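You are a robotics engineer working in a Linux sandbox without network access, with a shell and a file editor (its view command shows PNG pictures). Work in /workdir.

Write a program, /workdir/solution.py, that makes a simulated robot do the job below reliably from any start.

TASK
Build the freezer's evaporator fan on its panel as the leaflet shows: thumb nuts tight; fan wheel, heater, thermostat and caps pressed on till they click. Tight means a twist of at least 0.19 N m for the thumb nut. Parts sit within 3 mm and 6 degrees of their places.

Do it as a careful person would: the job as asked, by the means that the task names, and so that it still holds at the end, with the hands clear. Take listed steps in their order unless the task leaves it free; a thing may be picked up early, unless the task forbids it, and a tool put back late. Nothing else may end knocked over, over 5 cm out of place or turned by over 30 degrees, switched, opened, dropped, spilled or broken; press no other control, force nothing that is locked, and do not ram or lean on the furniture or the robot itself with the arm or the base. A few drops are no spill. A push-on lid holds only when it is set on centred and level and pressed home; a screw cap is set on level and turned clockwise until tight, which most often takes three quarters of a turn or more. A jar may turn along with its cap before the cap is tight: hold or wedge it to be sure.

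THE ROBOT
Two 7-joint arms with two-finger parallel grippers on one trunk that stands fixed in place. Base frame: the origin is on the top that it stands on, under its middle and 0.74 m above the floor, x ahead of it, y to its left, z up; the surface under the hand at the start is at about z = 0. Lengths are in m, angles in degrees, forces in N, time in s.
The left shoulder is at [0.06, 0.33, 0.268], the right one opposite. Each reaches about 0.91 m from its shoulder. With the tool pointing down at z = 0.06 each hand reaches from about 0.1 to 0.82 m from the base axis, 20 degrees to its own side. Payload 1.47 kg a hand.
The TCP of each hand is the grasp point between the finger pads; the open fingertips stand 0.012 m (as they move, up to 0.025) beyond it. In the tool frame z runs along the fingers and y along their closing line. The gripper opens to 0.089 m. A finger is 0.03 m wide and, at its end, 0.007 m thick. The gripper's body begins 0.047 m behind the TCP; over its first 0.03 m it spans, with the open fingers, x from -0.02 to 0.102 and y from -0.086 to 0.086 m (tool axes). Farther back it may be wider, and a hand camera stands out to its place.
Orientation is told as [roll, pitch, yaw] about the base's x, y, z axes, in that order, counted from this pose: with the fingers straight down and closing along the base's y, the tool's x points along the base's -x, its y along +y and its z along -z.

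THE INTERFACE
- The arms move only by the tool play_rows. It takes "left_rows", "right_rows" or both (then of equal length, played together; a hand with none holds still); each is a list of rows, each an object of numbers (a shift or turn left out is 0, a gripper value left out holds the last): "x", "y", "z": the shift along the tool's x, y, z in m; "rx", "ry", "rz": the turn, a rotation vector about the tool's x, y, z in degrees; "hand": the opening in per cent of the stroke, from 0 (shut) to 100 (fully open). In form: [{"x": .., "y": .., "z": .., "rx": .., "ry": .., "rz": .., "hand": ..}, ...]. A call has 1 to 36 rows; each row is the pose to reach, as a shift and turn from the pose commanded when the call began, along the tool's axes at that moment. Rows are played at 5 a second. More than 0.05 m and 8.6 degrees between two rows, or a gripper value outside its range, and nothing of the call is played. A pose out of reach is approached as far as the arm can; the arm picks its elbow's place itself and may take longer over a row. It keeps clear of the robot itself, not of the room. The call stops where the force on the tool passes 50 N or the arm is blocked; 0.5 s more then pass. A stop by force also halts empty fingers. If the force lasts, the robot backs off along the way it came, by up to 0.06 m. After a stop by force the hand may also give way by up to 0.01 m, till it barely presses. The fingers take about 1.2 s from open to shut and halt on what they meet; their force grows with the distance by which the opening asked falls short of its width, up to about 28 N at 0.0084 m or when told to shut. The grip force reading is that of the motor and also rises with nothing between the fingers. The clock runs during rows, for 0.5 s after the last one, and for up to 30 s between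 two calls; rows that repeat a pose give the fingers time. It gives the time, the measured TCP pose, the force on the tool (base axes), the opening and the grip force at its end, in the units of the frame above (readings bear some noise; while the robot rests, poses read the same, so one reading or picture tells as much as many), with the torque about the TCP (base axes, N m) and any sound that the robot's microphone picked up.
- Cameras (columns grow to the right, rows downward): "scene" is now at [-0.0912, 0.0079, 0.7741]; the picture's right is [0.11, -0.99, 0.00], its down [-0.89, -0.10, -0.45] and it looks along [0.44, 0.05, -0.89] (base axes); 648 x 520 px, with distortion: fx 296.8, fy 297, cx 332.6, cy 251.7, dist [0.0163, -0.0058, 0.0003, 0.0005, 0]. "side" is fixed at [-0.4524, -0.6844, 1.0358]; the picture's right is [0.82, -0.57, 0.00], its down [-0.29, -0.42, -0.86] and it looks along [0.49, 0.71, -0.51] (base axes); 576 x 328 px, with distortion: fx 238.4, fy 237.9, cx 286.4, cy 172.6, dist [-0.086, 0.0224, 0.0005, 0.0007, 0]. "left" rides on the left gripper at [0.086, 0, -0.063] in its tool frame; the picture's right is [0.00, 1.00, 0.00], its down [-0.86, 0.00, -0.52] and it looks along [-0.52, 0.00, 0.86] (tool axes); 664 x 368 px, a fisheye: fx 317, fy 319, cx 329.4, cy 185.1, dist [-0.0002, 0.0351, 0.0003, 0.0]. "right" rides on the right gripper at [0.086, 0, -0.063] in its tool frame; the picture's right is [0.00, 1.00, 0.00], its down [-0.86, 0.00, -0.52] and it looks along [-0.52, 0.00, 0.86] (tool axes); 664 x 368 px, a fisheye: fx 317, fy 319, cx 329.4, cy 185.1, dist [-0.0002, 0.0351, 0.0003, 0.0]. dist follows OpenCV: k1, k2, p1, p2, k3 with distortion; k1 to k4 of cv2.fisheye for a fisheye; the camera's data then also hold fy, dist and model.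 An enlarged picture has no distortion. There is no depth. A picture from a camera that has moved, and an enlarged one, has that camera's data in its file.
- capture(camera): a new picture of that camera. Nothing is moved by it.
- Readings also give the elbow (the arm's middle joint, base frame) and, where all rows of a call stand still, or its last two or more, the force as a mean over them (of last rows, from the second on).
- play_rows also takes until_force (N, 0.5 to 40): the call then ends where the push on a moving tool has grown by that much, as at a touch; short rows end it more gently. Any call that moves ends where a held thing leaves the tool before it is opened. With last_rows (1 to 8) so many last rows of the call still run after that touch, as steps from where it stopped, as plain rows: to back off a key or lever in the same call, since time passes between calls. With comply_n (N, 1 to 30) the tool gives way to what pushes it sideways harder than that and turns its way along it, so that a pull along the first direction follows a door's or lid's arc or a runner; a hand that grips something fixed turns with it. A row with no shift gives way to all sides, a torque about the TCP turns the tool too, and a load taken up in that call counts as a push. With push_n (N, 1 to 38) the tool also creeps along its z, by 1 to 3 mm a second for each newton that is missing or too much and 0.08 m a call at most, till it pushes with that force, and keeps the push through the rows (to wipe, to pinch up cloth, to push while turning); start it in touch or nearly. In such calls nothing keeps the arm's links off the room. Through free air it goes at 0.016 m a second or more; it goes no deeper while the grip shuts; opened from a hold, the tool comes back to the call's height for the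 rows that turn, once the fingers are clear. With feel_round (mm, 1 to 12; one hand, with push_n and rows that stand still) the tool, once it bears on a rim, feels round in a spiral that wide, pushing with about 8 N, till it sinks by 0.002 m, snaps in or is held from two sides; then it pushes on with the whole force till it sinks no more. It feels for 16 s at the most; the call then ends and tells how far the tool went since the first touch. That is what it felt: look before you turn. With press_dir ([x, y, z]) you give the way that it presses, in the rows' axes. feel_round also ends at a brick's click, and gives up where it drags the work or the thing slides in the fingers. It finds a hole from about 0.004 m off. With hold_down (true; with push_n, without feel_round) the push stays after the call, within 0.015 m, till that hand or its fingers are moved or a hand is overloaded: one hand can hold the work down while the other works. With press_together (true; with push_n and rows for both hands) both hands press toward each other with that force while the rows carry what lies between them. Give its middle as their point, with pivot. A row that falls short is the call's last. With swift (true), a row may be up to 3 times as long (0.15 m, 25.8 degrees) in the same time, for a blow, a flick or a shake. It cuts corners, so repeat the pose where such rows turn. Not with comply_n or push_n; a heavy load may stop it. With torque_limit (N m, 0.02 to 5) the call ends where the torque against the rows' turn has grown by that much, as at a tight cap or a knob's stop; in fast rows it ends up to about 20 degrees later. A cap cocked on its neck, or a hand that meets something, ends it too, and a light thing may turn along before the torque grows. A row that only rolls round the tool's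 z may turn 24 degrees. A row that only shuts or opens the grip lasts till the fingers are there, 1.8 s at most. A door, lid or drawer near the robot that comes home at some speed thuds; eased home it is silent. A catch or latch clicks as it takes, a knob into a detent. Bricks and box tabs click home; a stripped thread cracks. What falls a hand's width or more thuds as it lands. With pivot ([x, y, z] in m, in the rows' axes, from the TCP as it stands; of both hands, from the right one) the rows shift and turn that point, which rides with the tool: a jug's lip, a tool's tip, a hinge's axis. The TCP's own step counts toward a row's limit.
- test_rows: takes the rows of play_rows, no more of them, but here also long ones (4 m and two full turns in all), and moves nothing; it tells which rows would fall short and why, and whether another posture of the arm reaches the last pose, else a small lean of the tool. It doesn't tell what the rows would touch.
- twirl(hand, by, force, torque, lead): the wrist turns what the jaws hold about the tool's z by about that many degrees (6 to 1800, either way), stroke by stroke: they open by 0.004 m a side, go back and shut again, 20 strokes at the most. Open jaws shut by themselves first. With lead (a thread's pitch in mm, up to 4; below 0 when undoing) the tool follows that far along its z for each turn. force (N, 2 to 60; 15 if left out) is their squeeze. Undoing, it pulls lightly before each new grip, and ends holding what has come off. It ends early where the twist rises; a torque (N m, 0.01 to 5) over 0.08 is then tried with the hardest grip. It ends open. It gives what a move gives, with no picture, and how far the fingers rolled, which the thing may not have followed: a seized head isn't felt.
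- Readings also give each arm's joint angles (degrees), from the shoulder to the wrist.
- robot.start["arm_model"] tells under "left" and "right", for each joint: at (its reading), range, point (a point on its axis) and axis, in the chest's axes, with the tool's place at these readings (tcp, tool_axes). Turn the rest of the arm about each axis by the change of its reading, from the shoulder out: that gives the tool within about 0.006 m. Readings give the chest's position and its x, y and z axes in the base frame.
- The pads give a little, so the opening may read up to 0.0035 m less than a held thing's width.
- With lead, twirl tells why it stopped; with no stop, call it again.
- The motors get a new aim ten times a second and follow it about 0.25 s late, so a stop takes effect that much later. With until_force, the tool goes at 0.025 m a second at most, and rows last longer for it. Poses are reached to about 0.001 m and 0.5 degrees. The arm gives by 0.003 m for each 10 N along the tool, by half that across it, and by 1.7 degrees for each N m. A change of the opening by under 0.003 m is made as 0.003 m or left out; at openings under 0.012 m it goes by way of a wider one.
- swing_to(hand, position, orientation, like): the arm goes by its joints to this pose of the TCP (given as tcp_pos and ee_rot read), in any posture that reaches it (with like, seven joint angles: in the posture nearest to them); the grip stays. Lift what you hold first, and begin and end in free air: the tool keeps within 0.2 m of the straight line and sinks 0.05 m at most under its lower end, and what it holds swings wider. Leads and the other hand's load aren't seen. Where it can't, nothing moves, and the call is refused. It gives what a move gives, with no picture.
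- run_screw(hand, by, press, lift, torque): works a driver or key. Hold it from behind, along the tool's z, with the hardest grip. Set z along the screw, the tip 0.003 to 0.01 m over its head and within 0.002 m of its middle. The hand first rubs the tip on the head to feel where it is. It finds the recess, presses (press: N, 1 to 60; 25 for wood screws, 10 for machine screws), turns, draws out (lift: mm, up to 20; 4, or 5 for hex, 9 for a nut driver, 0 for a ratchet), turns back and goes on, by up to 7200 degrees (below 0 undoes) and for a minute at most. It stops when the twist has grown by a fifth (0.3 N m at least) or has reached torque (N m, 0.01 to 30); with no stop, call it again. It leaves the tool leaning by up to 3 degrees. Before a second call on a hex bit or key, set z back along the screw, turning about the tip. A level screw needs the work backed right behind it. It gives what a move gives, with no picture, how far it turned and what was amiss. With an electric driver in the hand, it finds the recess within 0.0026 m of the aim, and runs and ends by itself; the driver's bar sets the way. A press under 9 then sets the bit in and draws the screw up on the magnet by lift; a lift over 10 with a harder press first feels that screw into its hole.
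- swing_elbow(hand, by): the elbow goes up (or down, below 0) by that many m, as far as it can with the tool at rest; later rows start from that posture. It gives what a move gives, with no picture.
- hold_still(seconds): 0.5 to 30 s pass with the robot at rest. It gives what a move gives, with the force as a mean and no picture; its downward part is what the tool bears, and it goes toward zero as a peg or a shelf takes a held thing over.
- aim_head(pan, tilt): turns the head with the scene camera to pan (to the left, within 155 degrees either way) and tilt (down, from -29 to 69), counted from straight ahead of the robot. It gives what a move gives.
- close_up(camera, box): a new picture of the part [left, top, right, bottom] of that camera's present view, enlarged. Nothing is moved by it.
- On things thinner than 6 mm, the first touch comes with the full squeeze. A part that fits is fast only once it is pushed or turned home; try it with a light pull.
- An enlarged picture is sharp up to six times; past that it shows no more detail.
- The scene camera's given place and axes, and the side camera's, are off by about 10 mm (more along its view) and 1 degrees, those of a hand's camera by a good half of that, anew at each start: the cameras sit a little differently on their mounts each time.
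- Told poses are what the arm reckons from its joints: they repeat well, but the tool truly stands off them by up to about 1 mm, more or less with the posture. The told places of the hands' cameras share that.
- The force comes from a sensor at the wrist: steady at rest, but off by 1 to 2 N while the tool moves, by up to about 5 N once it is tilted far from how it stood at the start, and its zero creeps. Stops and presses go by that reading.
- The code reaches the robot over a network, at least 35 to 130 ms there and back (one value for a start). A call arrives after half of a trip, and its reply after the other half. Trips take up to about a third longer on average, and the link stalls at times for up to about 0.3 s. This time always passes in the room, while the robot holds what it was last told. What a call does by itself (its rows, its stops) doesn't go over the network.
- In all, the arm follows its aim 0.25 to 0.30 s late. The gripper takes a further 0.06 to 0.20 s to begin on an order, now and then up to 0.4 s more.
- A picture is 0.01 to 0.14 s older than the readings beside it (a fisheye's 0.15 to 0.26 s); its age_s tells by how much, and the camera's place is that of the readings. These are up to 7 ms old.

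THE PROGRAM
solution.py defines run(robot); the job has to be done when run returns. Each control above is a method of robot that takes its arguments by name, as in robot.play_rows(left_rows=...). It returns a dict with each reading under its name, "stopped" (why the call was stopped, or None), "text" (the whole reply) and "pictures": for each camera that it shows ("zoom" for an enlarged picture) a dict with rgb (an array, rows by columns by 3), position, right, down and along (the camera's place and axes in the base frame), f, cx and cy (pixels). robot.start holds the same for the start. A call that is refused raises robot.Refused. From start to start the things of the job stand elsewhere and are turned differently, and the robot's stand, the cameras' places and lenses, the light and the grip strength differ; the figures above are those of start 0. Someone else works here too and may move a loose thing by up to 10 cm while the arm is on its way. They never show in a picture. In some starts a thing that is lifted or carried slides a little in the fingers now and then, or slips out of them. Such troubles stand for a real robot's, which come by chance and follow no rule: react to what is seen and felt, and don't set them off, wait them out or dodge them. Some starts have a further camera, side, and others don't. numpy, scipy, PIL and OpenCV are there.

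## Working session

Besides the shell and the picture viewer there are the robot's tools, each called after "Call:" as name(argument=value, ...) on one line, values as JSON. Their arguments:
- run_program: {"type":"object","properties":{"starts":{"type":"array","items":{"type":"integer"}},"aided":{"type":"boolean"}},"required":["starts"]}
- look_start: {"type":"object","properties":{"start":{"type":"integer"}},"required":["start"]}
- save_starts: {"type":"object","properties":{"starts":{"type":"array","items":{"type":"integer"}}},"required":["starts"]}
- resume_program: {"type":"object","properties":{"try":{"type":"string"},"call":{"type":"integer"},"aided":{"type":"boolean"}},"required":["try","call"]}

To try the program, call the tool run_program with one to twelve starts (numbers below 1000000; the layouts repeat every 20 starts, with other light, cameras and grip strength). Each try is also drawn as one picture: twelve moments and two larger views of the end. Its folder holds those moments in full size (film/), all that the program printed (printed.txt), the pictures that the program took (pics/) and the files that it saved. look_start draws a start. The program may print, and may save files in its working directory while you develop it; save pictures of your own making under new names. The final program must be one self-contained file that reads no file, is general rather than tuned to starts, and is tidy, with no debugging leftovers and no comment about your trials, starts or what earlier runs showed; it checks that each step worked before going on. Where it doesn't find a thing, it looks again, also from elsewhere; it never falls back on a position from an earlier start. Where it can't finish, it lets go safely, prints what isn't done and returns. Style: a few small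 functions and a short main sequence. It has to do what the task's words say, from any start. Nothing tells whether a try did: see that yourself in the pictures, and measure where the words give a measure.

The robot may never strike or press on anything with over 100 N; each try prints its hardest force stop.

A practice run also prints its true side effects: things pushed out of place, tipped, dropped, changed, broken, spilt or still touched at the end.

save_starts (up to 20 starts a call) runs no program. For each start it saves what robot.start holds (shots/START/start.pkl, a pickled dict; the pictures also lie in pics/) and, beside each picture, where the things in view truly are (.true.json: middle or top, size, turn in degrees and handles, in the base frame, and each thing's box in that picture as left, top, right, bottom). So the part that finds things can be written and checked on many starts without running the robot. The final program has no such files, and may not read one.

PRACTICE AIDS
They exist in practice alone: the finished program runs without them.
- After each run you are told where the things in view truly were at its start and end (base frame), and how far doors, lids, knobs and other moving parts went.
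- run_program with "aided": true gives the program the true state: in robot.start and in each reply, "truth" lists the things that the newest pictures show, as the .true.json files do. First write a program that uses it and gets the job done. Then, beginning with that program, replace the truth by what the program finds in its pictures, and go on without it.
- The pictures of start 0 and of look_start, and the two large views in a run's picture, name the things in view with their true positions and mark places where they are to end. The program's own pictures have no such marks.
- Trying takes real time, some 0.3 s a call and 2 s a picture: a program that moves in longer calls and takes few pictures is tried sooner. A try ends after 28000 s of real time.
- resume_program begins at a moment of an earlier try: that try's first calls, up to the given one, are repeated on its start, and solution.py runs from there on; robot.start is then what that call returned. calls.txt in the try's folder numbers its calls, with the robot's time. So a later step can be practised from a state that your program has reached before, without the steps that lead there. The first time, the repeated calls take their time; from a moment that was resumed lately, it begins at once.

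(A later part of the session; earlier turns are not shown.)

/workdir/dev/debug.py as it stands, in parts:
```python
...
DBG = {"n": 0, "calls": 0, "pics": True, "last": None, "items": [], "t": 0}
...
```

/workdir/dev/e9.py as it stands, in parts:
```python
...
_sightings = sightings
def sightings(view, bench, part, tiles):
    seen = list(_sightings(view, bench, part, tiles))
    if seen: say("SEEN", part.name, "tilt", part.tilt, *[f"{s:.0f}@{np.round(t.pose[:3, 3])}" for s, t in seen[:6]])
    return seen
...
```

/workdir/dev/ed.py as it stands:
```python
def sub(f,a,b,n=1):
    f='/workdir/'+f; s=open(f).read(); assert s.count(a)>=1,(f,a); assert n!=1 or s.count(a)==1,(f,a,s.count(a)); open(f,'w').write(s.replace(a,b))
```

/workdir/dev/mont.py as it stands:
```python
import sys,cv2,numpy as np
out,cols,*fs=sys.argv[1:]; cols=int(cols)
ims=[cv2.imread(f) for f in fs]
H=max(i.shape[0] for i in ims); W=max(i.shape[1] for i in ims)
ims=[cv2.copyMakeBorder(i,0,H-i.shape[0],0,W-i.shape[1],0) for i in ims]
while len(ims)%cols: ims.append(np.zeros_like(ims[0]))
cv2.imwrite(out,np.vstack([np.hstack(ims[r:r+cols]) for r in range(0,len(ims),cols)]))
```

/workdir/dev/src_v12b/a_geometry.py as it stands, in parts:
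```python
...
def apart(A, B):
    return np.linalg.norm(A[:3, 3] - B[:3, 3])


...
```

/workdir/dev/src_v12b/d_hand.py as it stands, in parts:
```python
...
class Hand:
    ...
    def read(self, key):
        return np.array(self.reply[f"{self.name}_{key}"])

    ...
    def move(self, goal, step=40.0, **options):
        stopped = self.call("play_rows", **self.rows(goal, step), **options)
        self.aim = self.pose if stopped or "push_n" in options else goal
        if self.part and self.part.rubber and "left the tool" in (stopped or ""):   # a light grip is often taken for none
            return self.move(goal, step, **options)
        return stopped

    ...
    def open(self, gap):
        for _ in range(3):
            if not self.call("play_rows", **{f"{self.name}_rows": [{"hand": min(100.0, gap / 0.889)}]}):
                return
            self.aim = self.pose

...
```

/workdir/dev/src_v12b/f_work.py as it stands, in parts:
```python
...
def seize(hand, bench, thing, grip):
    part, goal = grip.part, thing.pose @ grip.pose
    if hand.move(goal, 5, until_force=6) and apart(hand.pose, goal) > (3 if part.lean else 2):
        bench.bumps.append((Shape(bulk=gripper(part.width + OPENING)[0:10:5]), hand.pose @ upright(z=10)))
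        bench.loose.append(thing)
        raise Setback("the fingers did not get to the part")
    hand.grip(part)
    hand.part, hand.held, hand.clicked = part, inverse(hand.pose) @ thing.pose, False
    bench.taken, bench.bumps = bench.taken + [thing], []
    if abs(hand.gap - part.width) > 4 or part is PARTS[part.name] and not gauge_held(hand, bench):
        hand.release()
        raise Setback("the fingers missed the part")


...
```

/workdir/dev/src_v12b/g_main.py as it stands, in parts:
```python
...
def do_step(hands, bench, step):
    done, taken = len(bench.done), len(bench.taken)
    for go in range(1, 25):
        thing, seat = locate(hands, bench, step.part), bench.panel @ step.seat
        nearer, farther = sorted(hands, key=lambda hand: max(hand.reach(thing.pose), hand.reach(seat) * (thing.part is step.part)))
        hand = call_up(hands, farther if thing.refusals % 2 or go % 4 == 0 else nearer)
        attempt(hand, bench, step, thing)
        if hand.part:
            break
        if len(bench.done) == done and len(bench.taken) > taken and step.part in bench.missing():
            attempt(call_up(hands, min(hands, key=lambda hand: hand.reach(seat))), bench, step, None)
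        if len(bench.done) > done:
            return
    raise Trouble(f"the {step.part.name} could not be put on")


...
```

```bash
cd /workdir; cat > /tmp/e.py <<'E'
exec(open('/workdir/dev/ed.py').read())
sub('src/g_main.py','farther if thing.refusals % 2 or go % 4 == 0 else nearer','farther if thing.refusals % 2 or go % 4 == 0 and not thing.refusals else nearer')
sub('src/f_work.py','''    if hand.move(goal, 5, until_force=6) and apart(hand.pose, goal) > (3 if part.lean else 2):
''','''    leeway = 8 if part is not thing.part else 3 if part.lean else 2   # for a makeshift, any hold will do
    if hand.move(goal, 5, until_force=6) and apart(hand.pose, goal) > leeway:
''')
sub('dev/e9.py','''    seen = list(_sightings(view, bench, part, tiles))
''','''    was, DBG["fits"] = DBG.get("fits", True), False
    seen = list(_sightings(view, bench, part, tiles)); DBG["fits"] = was
''')
E
python3 /tmp/e.py; ls runs/050_start27/s_*; python3 dev/res.py runs/050_start27/v0317.pkl dev/e9.py
```

```text
runs/050_start27/s_0.pkl
runs/050_start27/s_1.pkl
runs/050_start27/s_10.pkl
runs/050_start27/s_11.pkl
runs/050_start27/s_12.pkl
runs/050_start27/s_13.pkl
runs/050_start27/s_14.pkl
runs/050_start27/s_15.pkl
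runs/050_start27/s_16.pkl
runs/050_start27/s_17.pkl
runs/050_start27/s_18.pkl
runs/050_start27/s_19.pkl
runs/050_start27/s_2.pkl
runs/050_start27/s_3.pkl
runs/050_start27/s_4.pkl
runs/050_start27/s_5.pkl
runs/050_start27/s_6.pkl
runs/050_start27/s_7.pkl
runs/050_start27/s_8.pkl
runs/050_start27/s_9.pkl
call 317 done 7
```

```bash
cd /workdir; echo "LAST = 8" >> solution.py
```

```text
(no output)
```

Call:
resume_program(try="050_start27", call=317)

```text
start 27: the program ran to its end; ended at 1267 s after 160 calls; force stops 0; side effects: none; picture: runs/051_start27/film.png
truly, at the start (base frame, m): fan panel middle [0.337, 0.034, 0.073], turned -169.0 degrees; motor bush middle [0.322, 0.446, 0.011], turned -83.0 degrees; motor bush middle [0.329, 0.388, 0.011], turned -83.0 degrees; fan motor middle [0.373, 0.308, 0.053], turned -83.0 degrees; long spacer middle [0.381, 0.455, 0.032], turned -83.0 degrees; long spacer middle [0.388, 0.4, 0.032], turned -83.0 degrees; motor strap middle [0.227, 0.315, 0.009], turned -83.0 degrees; fan guard middle [0.426, -0.24, 0.012], turned -90.0 degrees; red grommet middle [0.402, -0.336, 0.01], turned -91.0 degrees; red grommet middle [0.407, -0.139, 0.006], turned 94.0 degrees; red grommet middle [0.278, -0.397, 0.01], turned 128.0 degrees; red grommet middle [0.261, -0.305, 0.01], turned 8.0 degrees; thumb nut middle [0.265, 0.435, 0.011], turned -83.0 degrees; thumb nut middle [0.209, 0.429, 0.011], turned -83.0 degrees; evaporator fan wheel middle [0.27, -0.214, 0.019], turned -90.0 degrees; push cap middle [0.278, 0.351, 0.014], turned -83.0 degrees
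truly, at the end (base frame, m): fan panel middle [0.338, 0.034, 0.073], turned -169.0 degrees; motor bush middle [0.392, 0.044, 0.061], turned 178.0 degrees; motor bush middle [0.392, 0.045, 0.019], turned -93.0 degrees; fan motor middle [0.394, 0.031, 0.063], turned -169.0 degrees; long spacer middle [0.437, 0.053, 0.04], turned -162.0 degrees; long spacer middle [0.347, 0.035, 0.04], turned 179.0 degrees; motor strap middle [0.392, 0.044, 0.073], turned -169.0 degrees; fan guard middle [0.426, -0.24, 0.012], turned -90.0 degrees; red grommet middle [0.402, -0.336, 0.01], turned -91.0 degrees; red grommet middle [0.407, -0.139, 0.006], turned 94.0 degrees; red grommet middle [0.278, -0.397, 0.01], turned 128.0 degrees; red grommet middle [0.261, -0.305, 0.01], turned 8.0 degrees; thumb nut middle [0.437, 0.053, 0.084], turned 154.0 degrees; thumb nut middle [0.346, 0.036, 0.084], turned 77.0 degrees; evaporator fan wheel middle [0.27, -0.214, 0.019], turned -90.0 degrees; push cap middle [0.278, 0.352, 0.014], turned -83.0 degrees
[324] thumb nut: the arm can't get there
[325] thumb nut: the arm can't get there
[333] thumb nut: things no longer lie as they did
[339] thumb nut: the arm can't get there
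[339] thumb nut: the arm can't get there
[342] thumb nut: things no longer lie as they did
[342] thumb nut: the arm can't get there
[343] thumb nut: the arm can't get there
[426] thumb nut: the part lies otherwise than it seemed
[476] The fan is built.
```

```bash
cd /workdir; cp -r src dev/src_v13; cat src/[a-z]_*.py > solution.py; cp solution.py dev/final_v13.py; python3 -m pyflakes solution.py 2>&1 | head; awk 'length>140' solution.py | wc -l; wc -l solution.py
```

```text
python3.13: No module named pyflakes
0
1568 solution.py
```

Call:
run_program(starts=[84,85,86,87,88,89,90,91,92,93,94,95])

```text
start 84: the program ran to its end; ended at 1477 s after 797 calls; force stops 0; side effects: none; picture: runs/052_start84/film.png
truly, at the start (base frame, m): fan panel middle [0.384, 0.032, 0.073], turned -78.0 degrees; motor bush middle [0.325, 0.436, 0.011], turned -90.0 degrees; motor bush middle [0.325, 0.378, 0.011], turned -90.0 degrees; fan motor middle [0.359, 0.294, 0.053], turned -90.0 degrees; long spacer middle [0.385, 0.439, 0.032], turned -90.0 degrees; long spacer middle [0.385, 0.384, 0.032], turned -90.0 degrees; motor strap middle [0.215, 0.318, 0.009], turned -90.0 degrees; fan guard middle [0.426, -0.24, 0.012], turned -90.0 degrees; red grommet middle [0.308, -0.38, 0.01], turned 131.0 degrees; red grommet middle [0.396, -0.347, 0.01], turned 144.0 degrees; red grommet middle [0.238, -0.317, 0.01], turned 81.0 degrees; red grommet middle [0.271, -0.341, 0.01], turned -90.0 degrees; thumb nut middle [0.267, 0.433, 0.011], turned -90.0 degrees; thumb nut middle [0.211, 0.433, 0.011], turned -90.0 degrees; evaporator fan wheel middle [0.27, -0.214, 0.019], turned -90.0 degrees; push cap middle [0.27, 0.348, 0.014], turned -90.0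 degrees
truly, at the end (base frame, m): fan panel middle [0.384, 0.032, 0.073], turned -78.0 degrees; motor bush middle [0.374, 0.087, 0.061], turned -99.0 degrees; motor bush middle [0.373, 0.086, 0.019], turned -59.0 degrees; fan motor middle [0.388, 0.089, 0.063], turned -79.0 degrees; long spacer middle [0.383, 0.04, 0.04], turned -79.0 degrees; long spacer middle [0.364, 0.13, 0.04], turned -89.0 degrees; motor strap middle [0.373, 0.085, 0.073], turned 101.0 degrees; fan guard middle [0.373, 0.086, 0.136], turned 11.0 degrees; red grommet middle [0.449, 0.036, 0.122], turned -97.0 degrees; thumb nut middle [0.382, 0.041, 0.084], turned 86.0 degrees; thumb nut middle [0.364, 0.131, 0.084], turned 117.0 degrees; evaporator fan wheel middle [0.374, 0.086, 0.108], turned 101.0 degrees; push cap middle [0.323, 0.01, 0.142], turned 1.0 degrees; push cap middle [0.423, 0.161, 0.142], turned -158.0 degrees; push cap middle [0.448, 0.036, 0.142], turned 152.0 degrees; push cap middle [0.297, 0.136, 0.142], turned 72.0 degrees
fan wheel: the part is not where it was
The fan is built.

start 85: the program ran to its end; ended at 1425 s after 761 calls; force stops 0; side effects: none; picture: runs/052_start85/film.png
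truly, at the start (base frame, m): fan panel middle [0.356, 0.07, 0.073], turned -176.0 degrees; motor bush middle [0.343, 0.432, 0.011], turned -84.0 degrees; motor bush middle [0.349, 0.374, 0.011], turned -84.0 degrees; fan motor middle [0.391, 0.293, 0.053], turned -84.0 degrees; long spacer middle [0.403, 0.44, 0.032], turned -84.0 degrees; long spacer middle [0.408, 0.385, 0.032], turned -84.0 degrees; motor strap middle [0.245, 0.304, 0.009], turned -84.0 degrees; fan guard middle [0.426, -0.24, 0.012], turned -90.0 degrees; red grommet middle [0.277, -0.288, 0.01], turned 59.0 degrees; red grommet middle [0.237, -0.339, 0.01], turned 177.0 degrees; red grommet middle [0.368, -0.345, 0.01], turned 121.0 degrees; red grommet middle [0.271, -0.341, 0.01], turned -90.0 degrees; thumb nut middle [0.286, 0.423, 0.011], turned -84.0 degrees; thumb nut middle [0.23, 0.418, 0.011], turned -84.0 degrees; evaporator fan wheel middle [0.27, -0.214, 0.019], turned -90.0 degrees; push cap middle [0.297, 0.339, 0.014], turned -84.0 degrees
truly, at the end (base frame, m): fan panel middle [0.356, 0.07, 0.073], turned -176.0 degrees; motor bush middle [0.412, 0.075, 0.061], turned 170.0 degrees; motor bush middle [0.412, 0.074, 0.019], turned -60.0 degrees; fan motor middle [0.413, 0.061, 0.063], turned -176.0 degrees; long spacer middle [0.366, 0.07, 0.04], turned -171.0 degrees; long spacer middle [0.458, 0.077, 0.04], turned 180.0 degrees; motor strap middle [0.412, 0.073, 0.073], turned -176.0 degrees; fan guard middle [0.411, 0.074, 0.136], turned -86.0 degrees; red grommet middle [0.352, 0.005, 0.122], turned 14.0 degrees; thumb nut middle [0.457, 0.077, 0.084], turned 125.0 degrees; thumb nut middle [0.365, 0.07, 0.084], turned 75.0 degrees; evaporator fan wheel middle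 [0.412, 0.075, 0.108], turned -86.0 degrees; push cap middle [0.343, 0.133, 0.142], turned -130.0 degrees; push cap middle [0.471, 0.142, 0.142], turned 20.0 degrees; push cap middle [0.352, 0.005, 0.142], turned -120.0 degrees; push cap middle [0.48, 0.014, 0.142], turned 70.0 degrees
The fan is built.

start 86: the program ran to its end; ended at 1399 s after 710 calls; force stops 0; side effects: none; picture: runs/052_start86/film.png
truly, at the start (base frame, m): fan panel middle [0.326, 0.041, 0.073], turned 153.0 degrees; motor bush middle [0.384, 0.437, 0.011], turned -98.0 degrees; motor bush middle [0.376, 0.38, 0.011], turned -98.0 degrees; fan motor middle [0.397, 0.291, 0.053], turned -98.0 degrees; long spacer middle [0.444, 0.431, 0.032], turned -98.0 degrees; long spacer middle [0.436, 0.376, 0.032], turned -98.0 degrees; motor strap middle [0.258, 0.337, 0.009], turned -98.0 degrees; fan guard middle [0.424, -0.224, 0.012], turned -90.0 degrees; red grommet middle [0.347, -0.321, 0.01], turned 125.0 degrees; red grommet middle [0.314, -0.359, 0.01], turned -103.0 degrees; red grommet middle [0.326, -0.273, 0.01], turned -76.0 degrees; red grommet middle [0.398, -0.326, 0.01], turned 19.0 degrees; thumb nut middle [0.327, 0.443, 0.011], turned -98.0 degrees; thumb nut middle [0.271, 0.451, 0.011], turned -98.0 degrees; evaporator fan wheel middle [0.268, -0.197, 0.019], turned -90.0 degrees; push cap middle [0.317, 0.359, 0.014], turned -98.0 degrees
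truly, at the end (base frame, m): fan panel middle [0.326, 0.041, 0.073], turned 153.0 degrees; motor bush middle [0.376, 0.017, 0.061], turned 134.0 degrees; motor bush middle [0.376, 0.016, 0.019], turned -146.0 degrees; fan motor middle [0.37, 0.004, 0.063], turned 153.0 degrees; long spacer middle [0.334, 0.037, 0.04], turned 145.0 degrees; long spacer middle [0.416, -0.006, 0.04], turned 164.0 degrees; motor strap middle [0.376, 0.016, 0.073], turned 153.0 degrees; fan guard middle [0.375, 0.016, 0.136], turned -117.0 degrees; red grommet middle [0.289, -0.011, 0.122], turned -173.0 degrees; red grommet middle [0.348, 0.102, 0.122], turned 70.0 degrees; red grommet middle [0.403, -0.07, 0.122], turned -124.0 degrees; red grommet middle [0.461, 0.043, 0.122], turned 65.0 degrees; thumb nut middle [0.416, -0.005, 0.084], turned 138.0 degrees; thumb nut middle [0.334, 0.037, 0.084], turned -94.0 degrees; evaporator fan wheel middle [0.376, 0.016, 0.108], turned -117.0 degrees; push cap middle [0.403, -0.071, 0.142], turned -145.0 degrees
grommet: things no longer lie as they did
The fan is built.

start 87: the program ran to its end; ended at 1472 s after 791 calls; force stops 0; side effects: none; picture: runs/052_start87/film.png
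truly, at the start (base frame, m): fan panel middle [0.337, 0.034, 0.073], turned -169.0 degrees; motor bush middle [0.322, 0.446, 0.011], turned -83.0 degrees; motor bush middle [0.329, 0.388, 0.011], turned -83.0 degrees; fan motor middle [0.373, 0.308, 0.053], turned -83.0 degrees; long spacer middle [0.381, 0.455, 0.032], turned -83.0 degrees; long spacer middle [0.388, 0.4, 0.032], turned -83.0 degrees; motor strap middle [0.227, 0.315, 0.009], turned -83.0 degrees; fan guard middle [0.426, -0.24, 0.012], turned -90.0 degrees; red grommet middle [0.402, -0.336, 0.01], turned -91.0 degrees; red grommet middle [0.407, -0.139, 0.006], turned 94.0 degrees; red grommet middle [0.278, -0.397, 0.01], turned 128.0 degrees; red grommet middle [0.261, -0.305, 0.01], turned 8.0 degrees; thumb nut middle [0.265, 0.435, 0.011], turned -83.0 degrees; thumb nut middle [0.209, 0.429, 0.011], turned -83.0 degrees; evaporator fan wheel middle [0.27, -0.214, 0.019], turned -90.0 degrees; push cap middle [0.278, 0.351, 0.014], turned -83.0 degrees
truly, at the end (base frame, m): fan panel middle [0.337, 0.034, 0.073], turned -169.0 degrees; motor bush middle [0.392, 0.046, 0.061], turned -136.0 degrees; motor bush middle [0.391, 0.046, 0.019], turned -89.0 degrees; fan motor middle [0.395, 0.032, 0.063], turned -169.0 degrees; long spacer middle [0.346, 0.036, 0.04], turned -162.0 degrees; long spacer middle [0.437, 0.053, 0.04], turned -171.0 degrees; motor strap middle [0.392, 0.045, 0.073], turned -169.0 degrees; fan guard middle [0.391, 0.045, 0.136], turned -79.0 degrees; red grommet middle [0.442, 0.12, 0.122], turned -22.0 degrees; red grommet middle [0.341, -0.03, 0.122], turned 156.0 degrees; red grommet middle [0.467, -0.006, 0.122], turned 109.0 degrees; thumb nut middle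 [0.436, 0.054, 0.084], turned 156.0 degrees; thumb nut middle [0.346, 0.036, 0.084], turned -39.0 degrees; evaporator fan wheel middle [0.392, 0.046, 0.108], turned -78.0 degrees; push cap middle [0.316, 0.096, 0.142], turned 88.0 degrees; push cap middle [0.442, 0.12, 0.142], turned -152.0 degrees
grommet: things no longer lie as they did
The fan is built.

start 88: the program ran to its end; ended at 2938 s after 1015 calls; force stops 0; side effects: none; picture: runs/052_start88/film.png
truly, at the start (base frame, m): fan panel middle [0.368, 0.026, 0.073], turned -95.0 degrees; motor bush middle [0.388, 0.453, 0.011], turned -99.0 degrees; motor bush middle [0.379, 0.395, 0.011], turned -99.0 degrees; fan motor middle [0.4, 0.306, 0.053], turned -99.0 degrees; long spacer middle [0.447, 0.446, 0.032], turned -99.0 degrees; long spacer middle [0.439, 0.391, 0.032], turned -99.0 degrees; motor strap middle [0.261, 0.352, 0.009], turned -99.0 degrees; fan guard middle [0.426, -0.24, 0.012], turned -90.0 degrees; red grommet middle [0.286, -0.291, 0.01], turned -95.0 degrees; red grommet middle [0.283, -0.393, 0.01], turned -123.0 degrees; red grommet middle [0.248, -0.305, 0.01], turned -117.0 degrees; red grommet middle [0.271, -0.341, 0.01], turned -90.0 degrees; thumb nut middle [0.33, 0.458, 0.011], turned -99.0 degrees; thumb nut middle [0.274, 0.467, 0.011], turned -99.0 degrees; evaporator fan wheel middle [0.27, -0.214, 0.019], turned -90.0 degrees; push cap middle [0.32, 0.374, 0.014], turned -99.0 degrees
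truly, at the end (base frame, m): fan panel middle [0.368, 0.027, 0.073], turned -95.0 degrees; motor bush middle [0.374, 0.082, 0.061], turned -114.0 degrees; motor bush middle [0.373, 0.081, 0.019], turned -85.0 degrees; fan motor middle [0.388, 0.08, 0.063], turned -96.0 degrees; long spacer middle [0.369, 0.035, 0.04], turned -104.0 degrees; long spacer middle [0.377, 0.127, 0.04], turned -144.0 degrees; motor strap middle [0.374, 0.081, 0.073], turned 84.0 degrees; fan guard middle [0.309, -0.065, 0.025], turned -50.0 degrees; red grommet middle [0.315, 0.151, 0.122], turned 172.0 degrees; red grommet middle [0.304, 0.023, 0.122], turned 111.0 degrees; red grommet middle [0.432, 0.012, 0.122], turned 2.0 degrees; red grommet middle [0.443, 0.14, 0.122], turned 157.0 degrees; thumb nut middle [0.378, 0.127, 0.084], turned -158.0 degrees; thumb nut middle [0.369, 0.036, 0.084], turned -157.0 degrees; evaporator fan wheel middle [0.374, 0.081, 0.108], turned -96.0 degrees; push cap middle [0.321, 0.373, 0.014], turned -98.0 degrees
motor: the part slipped out of the fingers
grommet: the part slipped out of the fingers
grommet: the part is not on its seat
grommet: the part slipped out of the fingers
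grommet: the part is not on its seat
guard: the part slipped out of the fingers
guard: the part is not on its seat
guard: the fingers missed the part
guard: the fingers missed the part
guard: the fingers missed the part
guard: the fingers missed the part
guard: the fingers missed the part
guard: the fingers missed the part
guard: the arm can't get there
guard: the arm can't get there
guard: the arm can't get there
guard: the arm can't get there
guard: the part is not on its seat
guard: the fingers missed the part
guard: the fingers missed the part
guard: the fingers missed the part
guard: the fingers missed the part
guard: the fingers missed the part
guard: the fingers missed the part
guard: the fingers missed the part
guard: the fingers missed the part
guard: the fingers missed the part
guard: the fingers missed the part
guard: the fingers missed the part
guard: the fingers missed the part
guard: the fingers missed the part
Stopped: the guard could not be put on. Not put on: guard, cap, cap, cap, cap

start 89: the program ran to its end; ended at 1517 s after 811 calls; force stops 0; side effects: none; picture: runs/052_start89/film.png
truly, at the start (base frame, m): fan panel middle [0.222, 0.06, 0.073], turned 169.0 degrees; motor bush middle [0.31, 0.442, 0.011], turned -84.0 degrees; motor bush middle [0.316, 0.385, 0.011], turned -84.0 degrees; fan motor middle [0.359, 0.304, 0.053], turned -84.0 degrees; long spacer middle [0.37, 0.451, 0.032], turned -84.0 degrees; long spacer middle [0.375, 0.396, 0.032], turned -84.0 degrees; motor strap middle [0.213, 0.314, 0.009], turned -84.0 degrees; fan guard middle [0.376, -0.24, 0.012], turned -90.0 degrees; red grommet middle [0.19, -0.302, 0.01], turned -2.0 degrees; red grommet middle [0.278, -0.323, 0.01],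 turned -4.0 degrees; red grommet middle [0.238, -0.296, 0.01], turned -113.0 degrees; red grommet middle [0.35, -0.34, 0.01], turned 17.0 degrees; thumb nut middle [0.253, 0.433, 0.011], turned -84.0 degrees; thumb nut middle [0.197, 0.428, 0.011], turned -84.0 degrees; evaporator fan wheel middle [0.22, -0.214, 0.019], turned -90.0 degrees; push cap middle [0.265, 0.349, 0.014], turned -84.0 degrees
truly, at the end (base frame, m): fan panel middle [0.222, 0.06, 0.073], turned 169.0 degrees; motor bush middle [0.276, 0.05, 0.019], turned -166.0 degrees; motor bush middle [0.277, 0.05, 0.061], turned -79.0 degrees; fan motor middle [0.274, 0.037, 0.063], turned 169.0 degrees; long spacer middle [0.232, 0.058, 0.04], turned 174.0 degrees; long spacer middle [0.322, 0.04, 0.04], turned 164.0 degrees; motor strap middle [0.277, 0.049, 0.073], turned 169.0 degrees; fan guard middle [0.276, 0.05, 0.136], turned -101.0 degrees; red grommet middle [0.201, 0.0, 0.122], turned 147.0 degrees; red grommet middle [0.352, 0.1, 0.122], turned 47.0 degrees; thumb nut middle [0.321, 0.04, 0.084], turned 132.0 degrees; thumb nut middle [0.231, 0.059, 0.084], turned 52.0 degrees; evaporator fan wheel middle [0.277, 0.051, 0.108], turned 79.0 degrees; push cap middle [0.226, 0.125, 0.142], turned -106.0 degrees; push cap middle [0.352, 0.1, 0.142], turned -176.0 degrees; push cap middle [0.201, -0.001, 0.142], turned 45.0 degrees
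bush: the fingers missed the part
The fan is built.

start 90: the program ran to its end; ended at 1479 s after 756 calls; force stops 0; side effects: none; picture: runs/052_start90/film.png
truly, at the start (base frame, m): fan panel middle [0.335, 0.023, 0.073], turned -86.0 degrees; motor bush middle [0.367, 0.425, 0.011], turned -83.0 degrees; motor bush middle [0.374, 0.368, 0.011], turned -83.0 degrees; fan motor middle [0.419, 0.288, 0.053], turned -83.0 degrees; long spacer middle [0.426, 0.435, 0.032], turned -83.0 degrees; long spacer middle [0.433, 0.38, 0.032], turned -83.0 degrees; motor strap middle [0.273, 0.295, 0.009], turned -83.0 degrees; fan guard middle [0.426, -0.24, 0.012], turned -90.0 degrees; red grommet middle [0.305, -0.384, 0.01], turned -23.0 degrees; red grommet middle [0.408, -0.342, 0.01], turned 29.0 degrees; red grommet middle [0.234, -0.321, 0.01], turned -93.0 degrees; red grommet middle [0.356, -0.341, 0.01], turned -142.0 degrees; thumb nut middle [0.31, 0.415, 0.011], turned -83.0 degrees; thumb nut middle [0.254, 0.408, 0.011], turned -83.0 degrees; evaporator fan wheel middle [0.27, -0.214, 0.019], turned -90.0 degrees; push cap middle [0.323, 0.331, 0.014], turned -83.0 degrees
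truly, at the end (base frame, m): fan panel middle [0.335, 0.023, 0.073], turned -86.0 degrees; motor bush middle [0.332, 0.079, 0.061], turned 121.0 degrees; motor bush middle [0.331, 0.078, 0.019], turned -138.0 degrees; fan motor middle [0.345, 0.079, 0.063], turned -87.0 degrees; long spacer middle [0.335, 0.031, 0.04], turned -139.0 degrees; long spacer middle [0.328, 0.124, 0.04], turned -89.0 degrees; motor strap middle [0.331, 0.077, 0.073], turned 94.0 degrees; fan guard middle [0.331, 0.077, 0.136], turned 4.0 degrees; red grommet middle [0.262, 0.136, 0.122], turned 162.0 degrees; red grommet middle [0.4, 0.019, 0.122], turned -110.0 degrees; red grommet middle [0.39, 0.146, 0.122], turned -157.0 degrees; thumb nut middle [0.327, 0.123, 0.084], turned -93.0 degrees; thumb nut middle [0.334, 0.032, 0.084], turned -16.0 degrees; evaporator fan wheel middle [0.331, 0.078, 0.108], turned -86.0 degrees; push cap middle [0.272, 0.009, 0.142], turned 152.0 degrees; push cap middle [0.262, 0.136, 0.142], turned -59.0 degrees
thumb nut: the fingers missed the part
guard: the part slipped out of the fingers
The fan is built.

start 91: the program ran to its end; ended at 1407 s after 736 calls; force stops 0; side effects: none; picture: runs/052_start91/film.png
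truly, at the start (base frame, m): fan panel middle [0.24, 0.032, 0.073], turned -34.0 degrees; motor bush middle [0.318, 0.441, 0.011], turned -83.0 degrees; motor bush middle [0.325, 0.384, 0.011], turned -83.0 degrees; fan motor middle [0.369, 0.304, 0.053], turned -83.0 degrees; long spacer middle [0.377, 0.451, 0.032], turned -83.0 degrees; long spacer middle [0.384, 0.396, 0.032], turned -83.0 degrees; motor strap middle [0.223, 0.311, 0.009], turned -83.0 degrees; fan guard middle [0.426, -0.24, 0.012], turned -90.0 degrees; red grommet middle [0.311, -0.298, 0.01], turned -90.0 degrees; red grommet middle [0.422, -0.337, 0.01], turned 38.0 degrees; red grommet middle [0.259, -0.399, 0.01], turned -41.0 degrees; red grommet middle [0.251, -0.294, 0.01], turned 154.0 degrees; thumb nut middle [0.261, 0.432, 0.011], turned -83.0 degrees; thumb nut middle [0.205, 0.425, 0.011], turned -83.0 degrees; evaporator fan wheel middle [0.27, -0.214, 0.019], turned -90.0 degrees; push cap middle [0.274, 0.348, 0.014], turned -83.0 degrees
truly, at the end (base frame, m): fan panel middle [0.24, 0.032, 0.073], turned -34.0 degrees; motor bush middle [0.195, 0.063, 0.061], turned 135.0 degrees; motor bush middle [0.195, 0.064, 0.019], turned 84.0 degrees; fan motor middle [0.203, 0.075, 0.063], turned -34.0 degrees; long spacer middle [0.233, 0.037, 0.04], turned -177.0 degrees; long spacer middle [0.157, 0.089, 0.04], turned 163.0 degrees; motor strap middle [0.194, 0.063, 0.073], turned 146.0 degrees; fan guard middle [0.195, 0.063, 0.136], turned 56.0 degrees; red grommet middle [0.106, 0.045, 0.122], turned 133.0 degrees; red grommet middle [0.283, 0.081, 0.122], turned 79.0 degrees; red grommet middle [0.212, -0.026, 0.122], turned -56.0 degrees; thumb nut middle [0.156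, 0.088, 0.084], turned -135.0 degrees; thumb nut middle [0.233, 0.037, 0.084], turned 41.0 degrees; evaporator fan wheel middle [0.195, 0.063, 0.108], turned -34.0 degrees; push cap middle [0.212, -0.026, 0.142], turned 53.0 degrees; push cap middle [0.106, 0.045, 0.142], turned 163.0 degrees
thumb nut: the part is not where it was
The fan is built.

start 92: the program ran to its end; ended at 1415 s after 740 calls; force stops 0; side effects: none; picture: runs/052_start92/film.png
truly, at the start (base frame, m): fan panel middle [0.295, 0.033, 0.073], turned -87.0 degrees; motor bush middle [0.367, 0.449, 0.011], turned -88.0 degrees; motor bush middle [0.369, 0.391, 0.011], turned -88.0 degrees; fan motor middle [0.405, 0.307, 0.053], turned -88.0 degrees; long spacer middle [0.427, 0.453, 0.032], turned -88.0 degrees; long spacer middle [0.428, 0.398, 0.032], turned -88.0 degrees; motor strap middle [0.26, 0.328, 0.009], turned -88.0 degrees; fan guard middle [0.426, -0.24, 0.012], turned -90.0 degrees; red grommet middle [0.298, -0.38, 0.01], turned -107.0 degrees; red grommet middle [0.346, -0.336, 0.01], turned 57.0 degrees; red grommet middle [0.248, -0.289, 0.01], turned -69.0 degrees; red grommet middle [0.252, -0.345, 0.01], turned -35.0 degrees; thumb nut middle [0.309, 0.445, 0.011], turned -88.0 degrees; thumb nut middle [0.253, 0.443, 0.011], turned -88.0 degrees; evaporator fan wheel middle [0.27, -0.214, 0.019], turned -90.0 degrees; push cap middle [0.314, 0.36, 0.014], turned -88.0 degrees
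truly, at the end (base frame, m): fan panel middle [0.295, 0.033, 0.073], turned -87.0 degrees; motor bush middle [0.292, 0.088, 0.061], turned 122.0 degrees; motor bush middle [0.292, 0.088, 0.019], turned -155.0 degrees; fan motor middle [0.306, 0.089, 0.063], turned -87.0 degrees; long spacer middle [0.295, 0.042, 0.04], turned -147.0 degrees; long spacer middle [0.29, 0.133, 0.04], turned -96.0 degrees; motor strap middle [0.293, 0.087, 0.073], turned 93.0 degrees; fan guard middle [0.292, 0.087, 0.136], turned 3.0 degrees; red grommet middle [0.36, 0.027, 0.122], turned -30.0 degrees; red grommet middle [0.232, 0.02, 0.122], turned 125.0 degrees; red grommet middle [0.353, 0.155, 0.122], turned 165.0 degrees; red grommet middle [0.225, 0.149, 0.122], turned -134.0 degrees; thumb nut middle [0.29, 0.134, 0.084], turned -150.0 degrees; thumb nut middle [0.294, 0.042, 0.084], turned 33.0 degrees; evaporator fan wheel middle [0.292, 0.088, 0.108], turned -89.0 degrees; push cap middle [0.231, 0.021, 0.142], turned 144.0 degrees
cap: the part is not where it was
The fan is built.

start 93: the program ran to its end; ended at 1399 s after 742 calls; force stops 0; side effects: none; picture: runs/052_start93/film.png
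truly, at the start (base frame, m): fan panel middle [0.346, 0.053, 0.073], turned 178.0 degrees; motor bush middle [0.332, 0.443, 0.011], turned -82.0 degrees; motor bush middle [0.339, 0.385, 0.011], turned -82.0 degrees; fan motor middle [0.384, 0.305, 0.053], turned -82.0 degrees; long spacer middle [0.391, 0.453, 0.032], turned -82.0 degrees; long spacer middle [0.398, 0.398, 0.032], turned -82.0 degrees; motor strap middle [0.238, 0.311, 0.009], turned -82.0 degrees; fan guard middle [0.426, -0.24, 0.012], turned -90.0 degrees; red grommet middle [0.311, -0.298, 0.01], turned -90.0 degrees; red grommet middle [0.269, -0.128, 0.006], turned -89.0 degrees; red grommet middle [0.271, -0.298, 0.01], turned -90.0 degrees; red grommet middle [0.271, -0.341, 0.01], turned -90.0 degrees; thumb nut middle [0.275, 0.432, 0.011], turned -82.0 degrees; thumb nut middle [0.219, 0.425, 0.011], turned -82.0 degrees; evaporator fan wheel middle [0.257, -0.214, 0.019], turned -94.0 degrees; push cap middle [0.289, 0.348, 0.014], turned -82.0 degrees
truly, at the end (base frame, m): fan panel middle [0.346, 0.053, 0.073], turned 178.0 degrees; motor bush middle [0.402, 0.052, 0.061], turned 167.0 degrees; motor bush middle [0.402, 0.052, 0.019], turned -75.0 degrees; fan motor middle [0.402, 0.038, 0.063], turned 178.0 degrees; long spacer middle [0.355, 0.052, 0.04], turned -175.0 degrees; long spacer middle [0.447, 0.049, 0.04], turned -144.0 degrees; motor strap middle [0.402, 0.051, 0.073], turned 178.0 degrees; fan guard middle [0.401, 0.051, 0.136], turned -92.0 degrees; red grommet middle [0.336, -0.011, 0.122], turned 149.0 degrees; thumb nut middle [0.447, 0.049, 0.084], turned 122.0 degrees; thumb nut middle [0.355, 0.052, 0.084], turned 37.0 degrees; evaporator fan wheel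 middle [0.402, 0.052, 0.108], turned -92.0 degrees; push cap middle [0.339, 0.117, 0.142], turned 75.0 degrees; push cap middle [0.467, 0.113, 0.142], turned 26.0 degrees; push cap middle [0.335, -0.011, 0.142], turned -144.0 degrees; push cap middle [0.463, -0.015, 0.142], turned 67.0 degrees
The fan is built.

start 94: the program ran to its end; ended at 1459 s after 762 calls; force stops 0; side effects: none; picture: runs/052_start94/film.png
truly, at the start (base frame, m): fan panel middle [0.25, 0.065, 0.073], turned 178.0 degrees; motor bush middle [0.359, 0.415, 0.011], turned -89.0 degrees; motor bush middle [0.36, 0.357, 0.011], turned -89.0 degrees; fan motor middle [0.397, 0.273, 0.053], turned -88.0 degrees; long spacer middle [0.419, 0.419, 0.032], turned -89.0 degrees; long spacer middle [0.42, 0.364, 0.032], turned -89.0 degrees; motor strap middle [0.252, 0.294, 0.009], turned -89.0 degrees; fan guard middle [0.426, -0.24, 0.012], turned -90.0 degrees; red grommet middle [0.251, -0.307, 0.01], turned -66.0 degrees; red grommet middle [0.36, -0.119, 0.006], turned -148.0 degrees; red grommet middle [0.238, -0.347, 0.01], turned 108.0 degrees; red grommet middle [0.408, -0.139, 0.006], turned 63.0 degrees; thumb nut middle [0.301, 0.411, 0.011], turned -89.0 degrees; thumb nut middle [0.245, 0.409, 0.011], turned -89.0 degrees; evaporator fan wheel middle [0.27, -0.214, 0.019], turned -90.0 degrees; push cap middle [0.306, 0.326, 0.014], turned -89.0 degrees
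truly, at the end (base frame, m): fan panel middle [0.252, 0.063, 0.073], turned 179.0 degrees; motor bush middle [0.307, 0.063, 0.061], turned 168.0 degrees; motor bush middle [0.307, 0.063, 0.019], turned -68.0 degrees; fan motor middle [0.307, 0.049, 0.063], turned -180.0 degrees; long spacer middle [0.261, 0.063, 0.04], turned -180.0 degrees; long spacer middle [0.352, 0.062, 0.04], turned -129.0 degrees; motor strap middle [0.307, 0.063, 0.073], turned -1.0 degrees; fan guard middle [0.307, 0.063, 0.136], turned -90.0 degrees; red grommet middle [0.371, -0.001, 0.122], turned 2.0 degrees; red grommet middle [0.372, 0.126, 0.122], turned -48.0 degrees; red grommet middle [0.243, 0.128, 0.122], turned 28.0 degrees; red grommet middle [0.242, 0.0, 0.122], turned 126.0 degrees; thumb nut middle [0.353, 0.062, 0.084], turned 156.0 degrees; thumb nut middle [0.261, 0.063, 0.084], turned 70.0 degrees; evaporator fan wheel middle [0.307, 0.063, 0.108], turned -90.0 degrees; push cap middle [0.243, 0.127, 0.142], turned -138.0 degrees
strap: the part is not where it was
grommet: things no longer lie as they did
The fan is built.

start 95: the program ran to its end; ended at 1499 s after 758 calls; force stops 0; side effects: none; picture: runs/052_start95/film.png
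truly, at the start (base frame, m): fan panel middle [0.286, -0.011, 0.073], turned 169.0 degrees; motor bush middle [0.367, 0.448, 0.011], turned -99.0 degrees; motor bush middle [0.359, 0.39, 0.011], turned -99.0 degrees; fan motor middle [0.38, 0.301, 0.053], turned -99.0 degrees; long spacer middle [0.427, 0.441, 0.032], turned -99.0 degrees; long spacer middle [0.419, 0.387, 0.032], turned -99.0 degrees; motor strap middle [0.241, 0.347, 0.009], turned -99.0 degrees; fan guard middle [0.426, -0.24, 0.012], turned -90.0 degrees; red grommet middle [0.314, -0.378, 0.01], turned -92.0 degrees; red grommet middle [0.412, -0.35, 0.01], turned 9.0 degrees; red grommet middle [0.271, -0.298, 0.01], turned -90.0 degrees; red grommet middle [0.271, -0.341, 0.01], turned -90.0 degrees; thumb nut middle [0.309, 0.453, 0.011], turned -99.0 degrees; thumb nut middle [0.254, 0.462, 0.011], turned -99.0 degrees; evaporator fan wheel middle [0.27, -0.214, 0.019], turned -90.0 degrees; push cap middle [0.3, 0.369, 0.014], turned -99.0 degrees
truly, at the end (base frame, m): fan panel middle [0.286, -0.011, 0.073], turned 169.0 degrees; motor bush middle [0.341, -0.02, 0.061], turned 153.0 degrees; motor bush middle [0.341, -0.02, 0.019], turned -130.0 degrees; fan motor middle [0.339, -0.034, 0.063], turned 170.0 degrees; long spacer middle [0.296, -0.013, 0.04], turned 161.0 degrees; long spacer middle [0.386, -0.03, 0.04], turned -179.0 degrees; motor strap middle [0.341, -0.021, 0.073], turned -11.0 degrees; fan guard middle [0.341, -0.021, 0.136], turned -11.0 degrees; red grommet middle [0.266, -0.072, 0.122], turned 137.0 degrees; red grommet middle [0.415, 0.031, 0.122], turned 38.0 degrees; red grommet middle [0.289, 0.054, 0.122], turned 142.0 degrees; red grommet middle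 [0.392, -0.095, 0.122], turned -4.0 degrees; thumb nut middle [0.386, -0.029, 0.084], turned 158.0 degrees; thumb nut middle [0.295, -0.012, 0.084], turned 118.0 degrees; evaporator fan wheel middle [0.341, -0.02, 0.108], turned -101.0 degrees; push cap middle [0.392, -0.096, 0.142], turned -119.0 degrees
strap: the part slipped out of the fingers
heater: the fingers did not get to the part
heater: the fingers did not get to the part
The fan is built.
```

```bash
cd /workdir; ls runs/052_start88/pics | wc -l; grep -n -i -E "thud|left the tool" runs/052_start88/calls.txt | cut -c1-200 | head; tail -3 runs/052_start88/calls.txt | cut -c1-300; ls runs/052_start88/pics/*_zoom.png | tail -70 | head -22 | tr '\n' ' ' | sed 's/runs.052_start88.pics.//g'; python3 dev/mont.py viz/a.png 3 $(ls runs/052_start88/pics/*_zoom.png | tail -6)
```

```text
660
1013 2925.8 s play_rows
1014 2926.0 s close_up
1015 2937.6 s swing_to
759_zoom.png 762_zoom.png 765_zoom.png 766_zoom.png 771_zoom.png 776_zoom.png 778_zoom.png 779_zoom.png 781_zoom.png 784_zoom.png 786_zoom.png 788_zoom.png 790_zoom.png 793_zoom.png 795_zoom.png 797_zoom.png 800_zoom.png 802_zoom.png 807_zoom.png 810_zoom.png 816_zoom.png 819_zoom.png 
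```

View /workdir/viz/a.png

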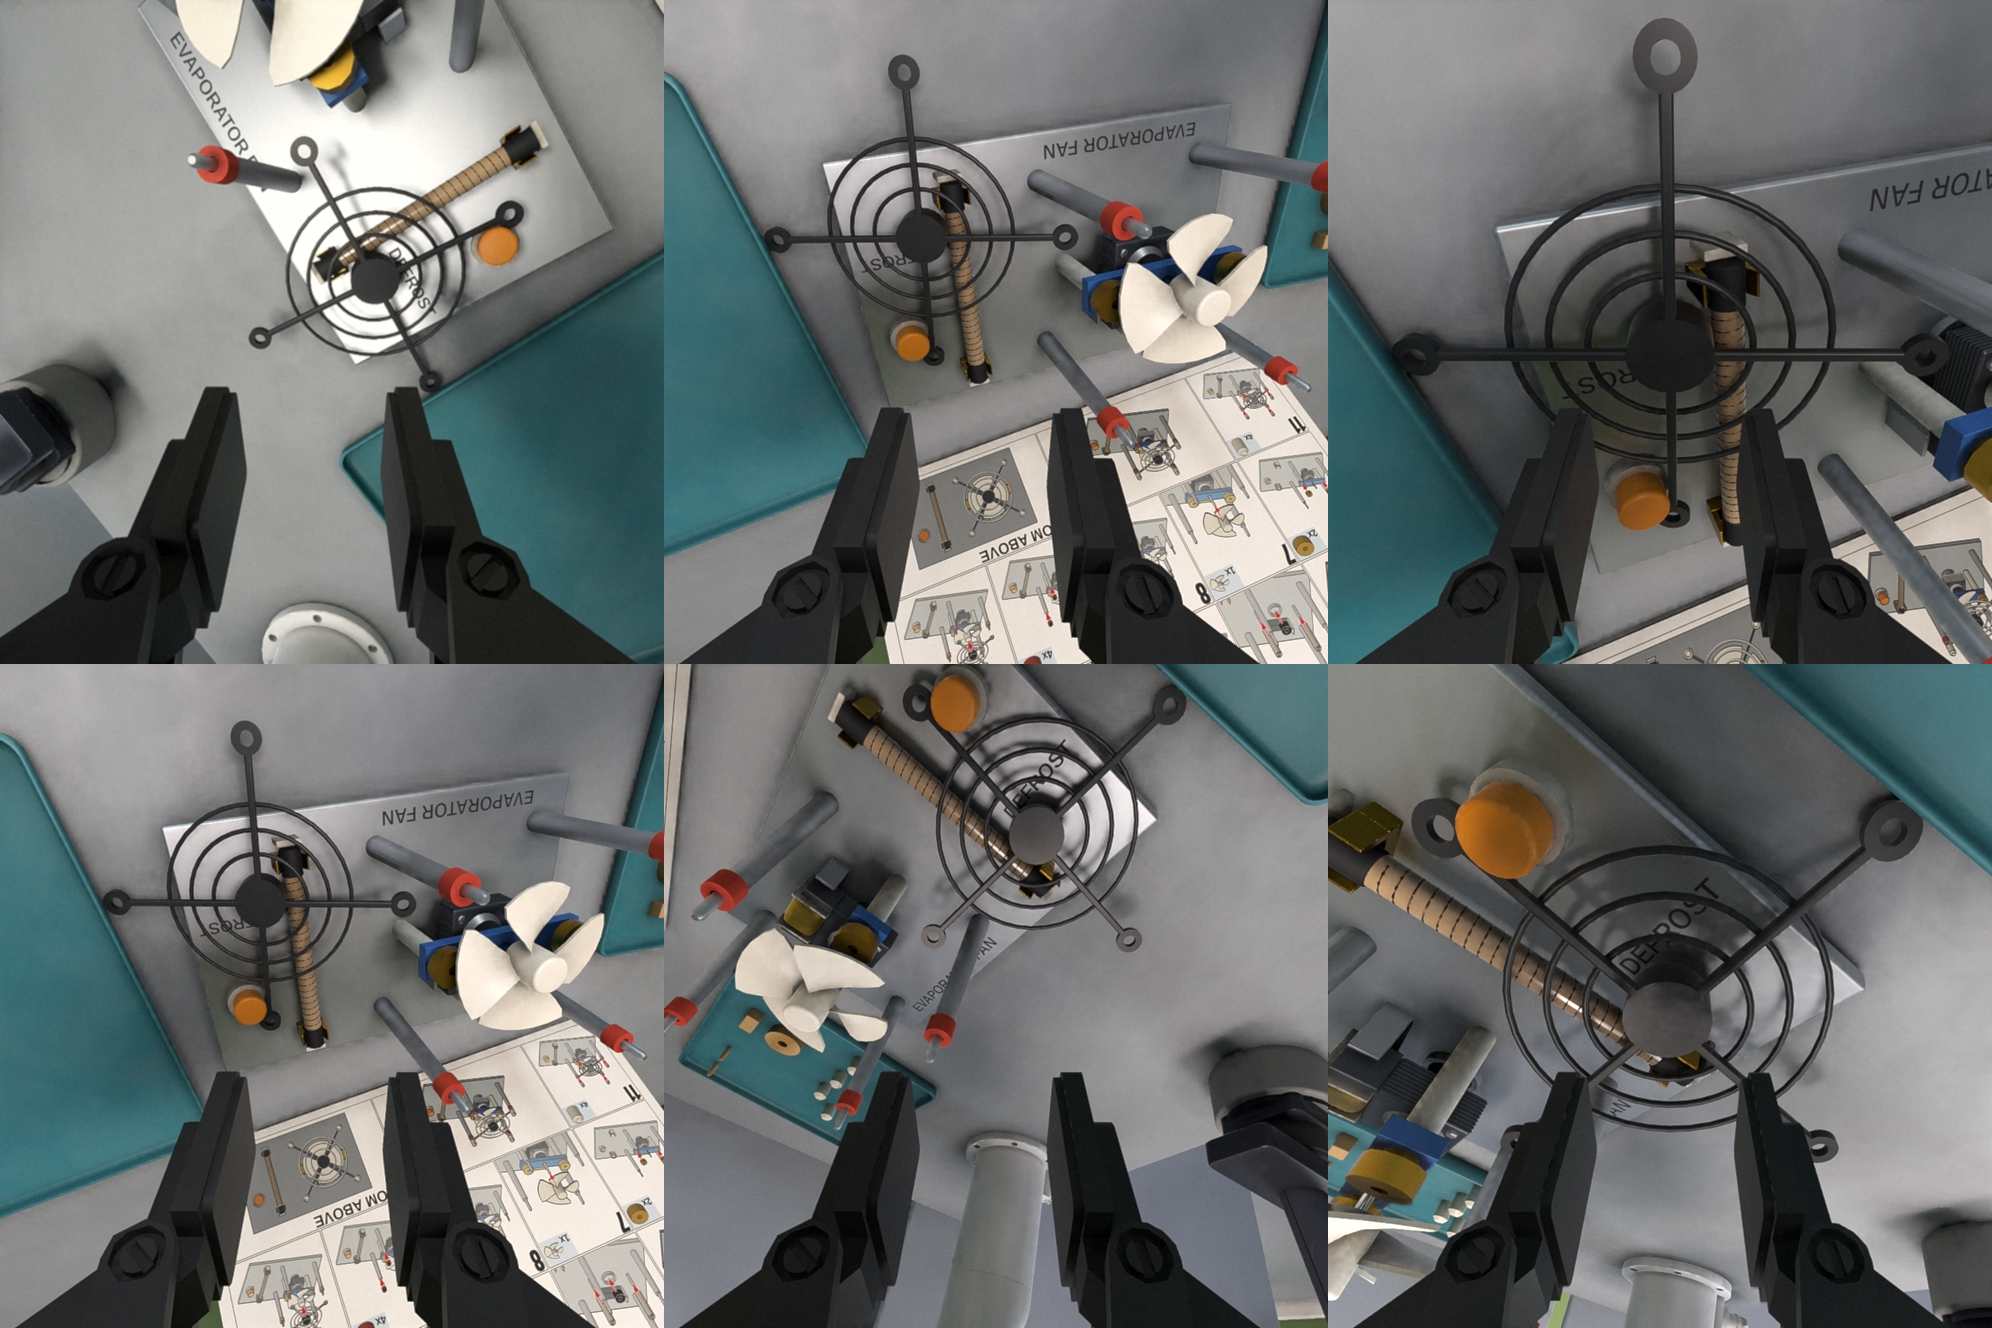

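```bash
cd /workdir; n=0; for d in runs/0{2,3,4,5}*; do if ! grep -q DROPS $d/printed.txt 2>/dev/null && grep -q -E "built|Stopped" $d/printed.txt; then n=$((n+1)); grep -h "slipped out" $d/printed.txt | sed 's/^\[[0-9]*\] //' | cut -d: -f1 | sed "s|^|$(basename $d) |"; fi; done > /tmp/sl.txt; echo runs $n; cut -d' ' -f2- /tmp/sl.txt | sort | uniq -c; cut -d' ' -f1 /tmp/sl.txt | uniq -c | tr '\n' ' '; cat dev/slips.py | head -30; sed -n '735,762p' runs/052_start88/calls.txt | tr '\n' ';'
```

```text
runs 109
     19 bush
      9 grommet
      6 guard
      2 motor
      2 spacer
      1 strap
      1 thermostat
      6 thumb nut
      8 024_start2       2 024_start4       1 026_start0       1 026_start5       2 027_start1       8 027_start2       2 029_start19       1 029_start27       2 034_start25       1 034_start32       1 036_start41       1 037_start41       1 040_start60       1 040_start63       1 040_start67       1 040_start68       2 041_start82       1 042_start76       3 042_start79       4 052_start88       1 052_start90       1 052_start95 import glob,re
for f in sorted(glob.glob('runs/0*/log.txt')):
    ls=[l for l in open(f).read().split('\n') if re.match(r'\[\d+ \d+s\] (play_rows|swing_to|twirl|PRINT)',l)]
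    if re.match(r'runs/0(3[5789])',f): continue
    for i,l in enumerate(ls):
        if 'slipped out' in l:
            j=max((k for k in range(i) if "'until_force': 9" in ls[k]),default=None)
            if j is None: continue
            t=lambda l:int(re.match(r'\[\d+ (\d+)s',l)[1])
            print(f.split('/')[1], l.split('PRINT')[1].split(':')[0].strip(), 'moves after lift',i-1-j,'dt',t(ls[i-1])-t(ls[j-1]), '|', re.sub(' +',' ',ls[i-1])[:75])
735 1613.7 s swing_to;736 1614.0 s close_up;737 1642.1 s swing_to;738 1642.4 s close_up;739 1667.0 s swing_to;740 1667.4 s close_up;741 1689.8 s swing_to;742 1690.0 s close_up;743 1704.2 s swing_to;744 1706.3 s swing_to;745 1706.6 s close_up;746 1717.2 s swing_to;747 1717.4 s close_up;748 1749.9 s swing_to;749 1756.3 s swing_to;750 1756.3 s test_rows;751 1756.6 s close_up;752 1758.0 s play_rows;753 1764.5 s play_rows;754 1764.8 s close_up;755 1768.3 s play_rows;756 1769.8 s play_rows;757 1771.8 s play_rows;758 1773.6 s play_rows;759 1775.2 s play_rows;760 1775.5 s close_up;761 1807.1 s swing_to;762 1807.2 s test_rows;
```

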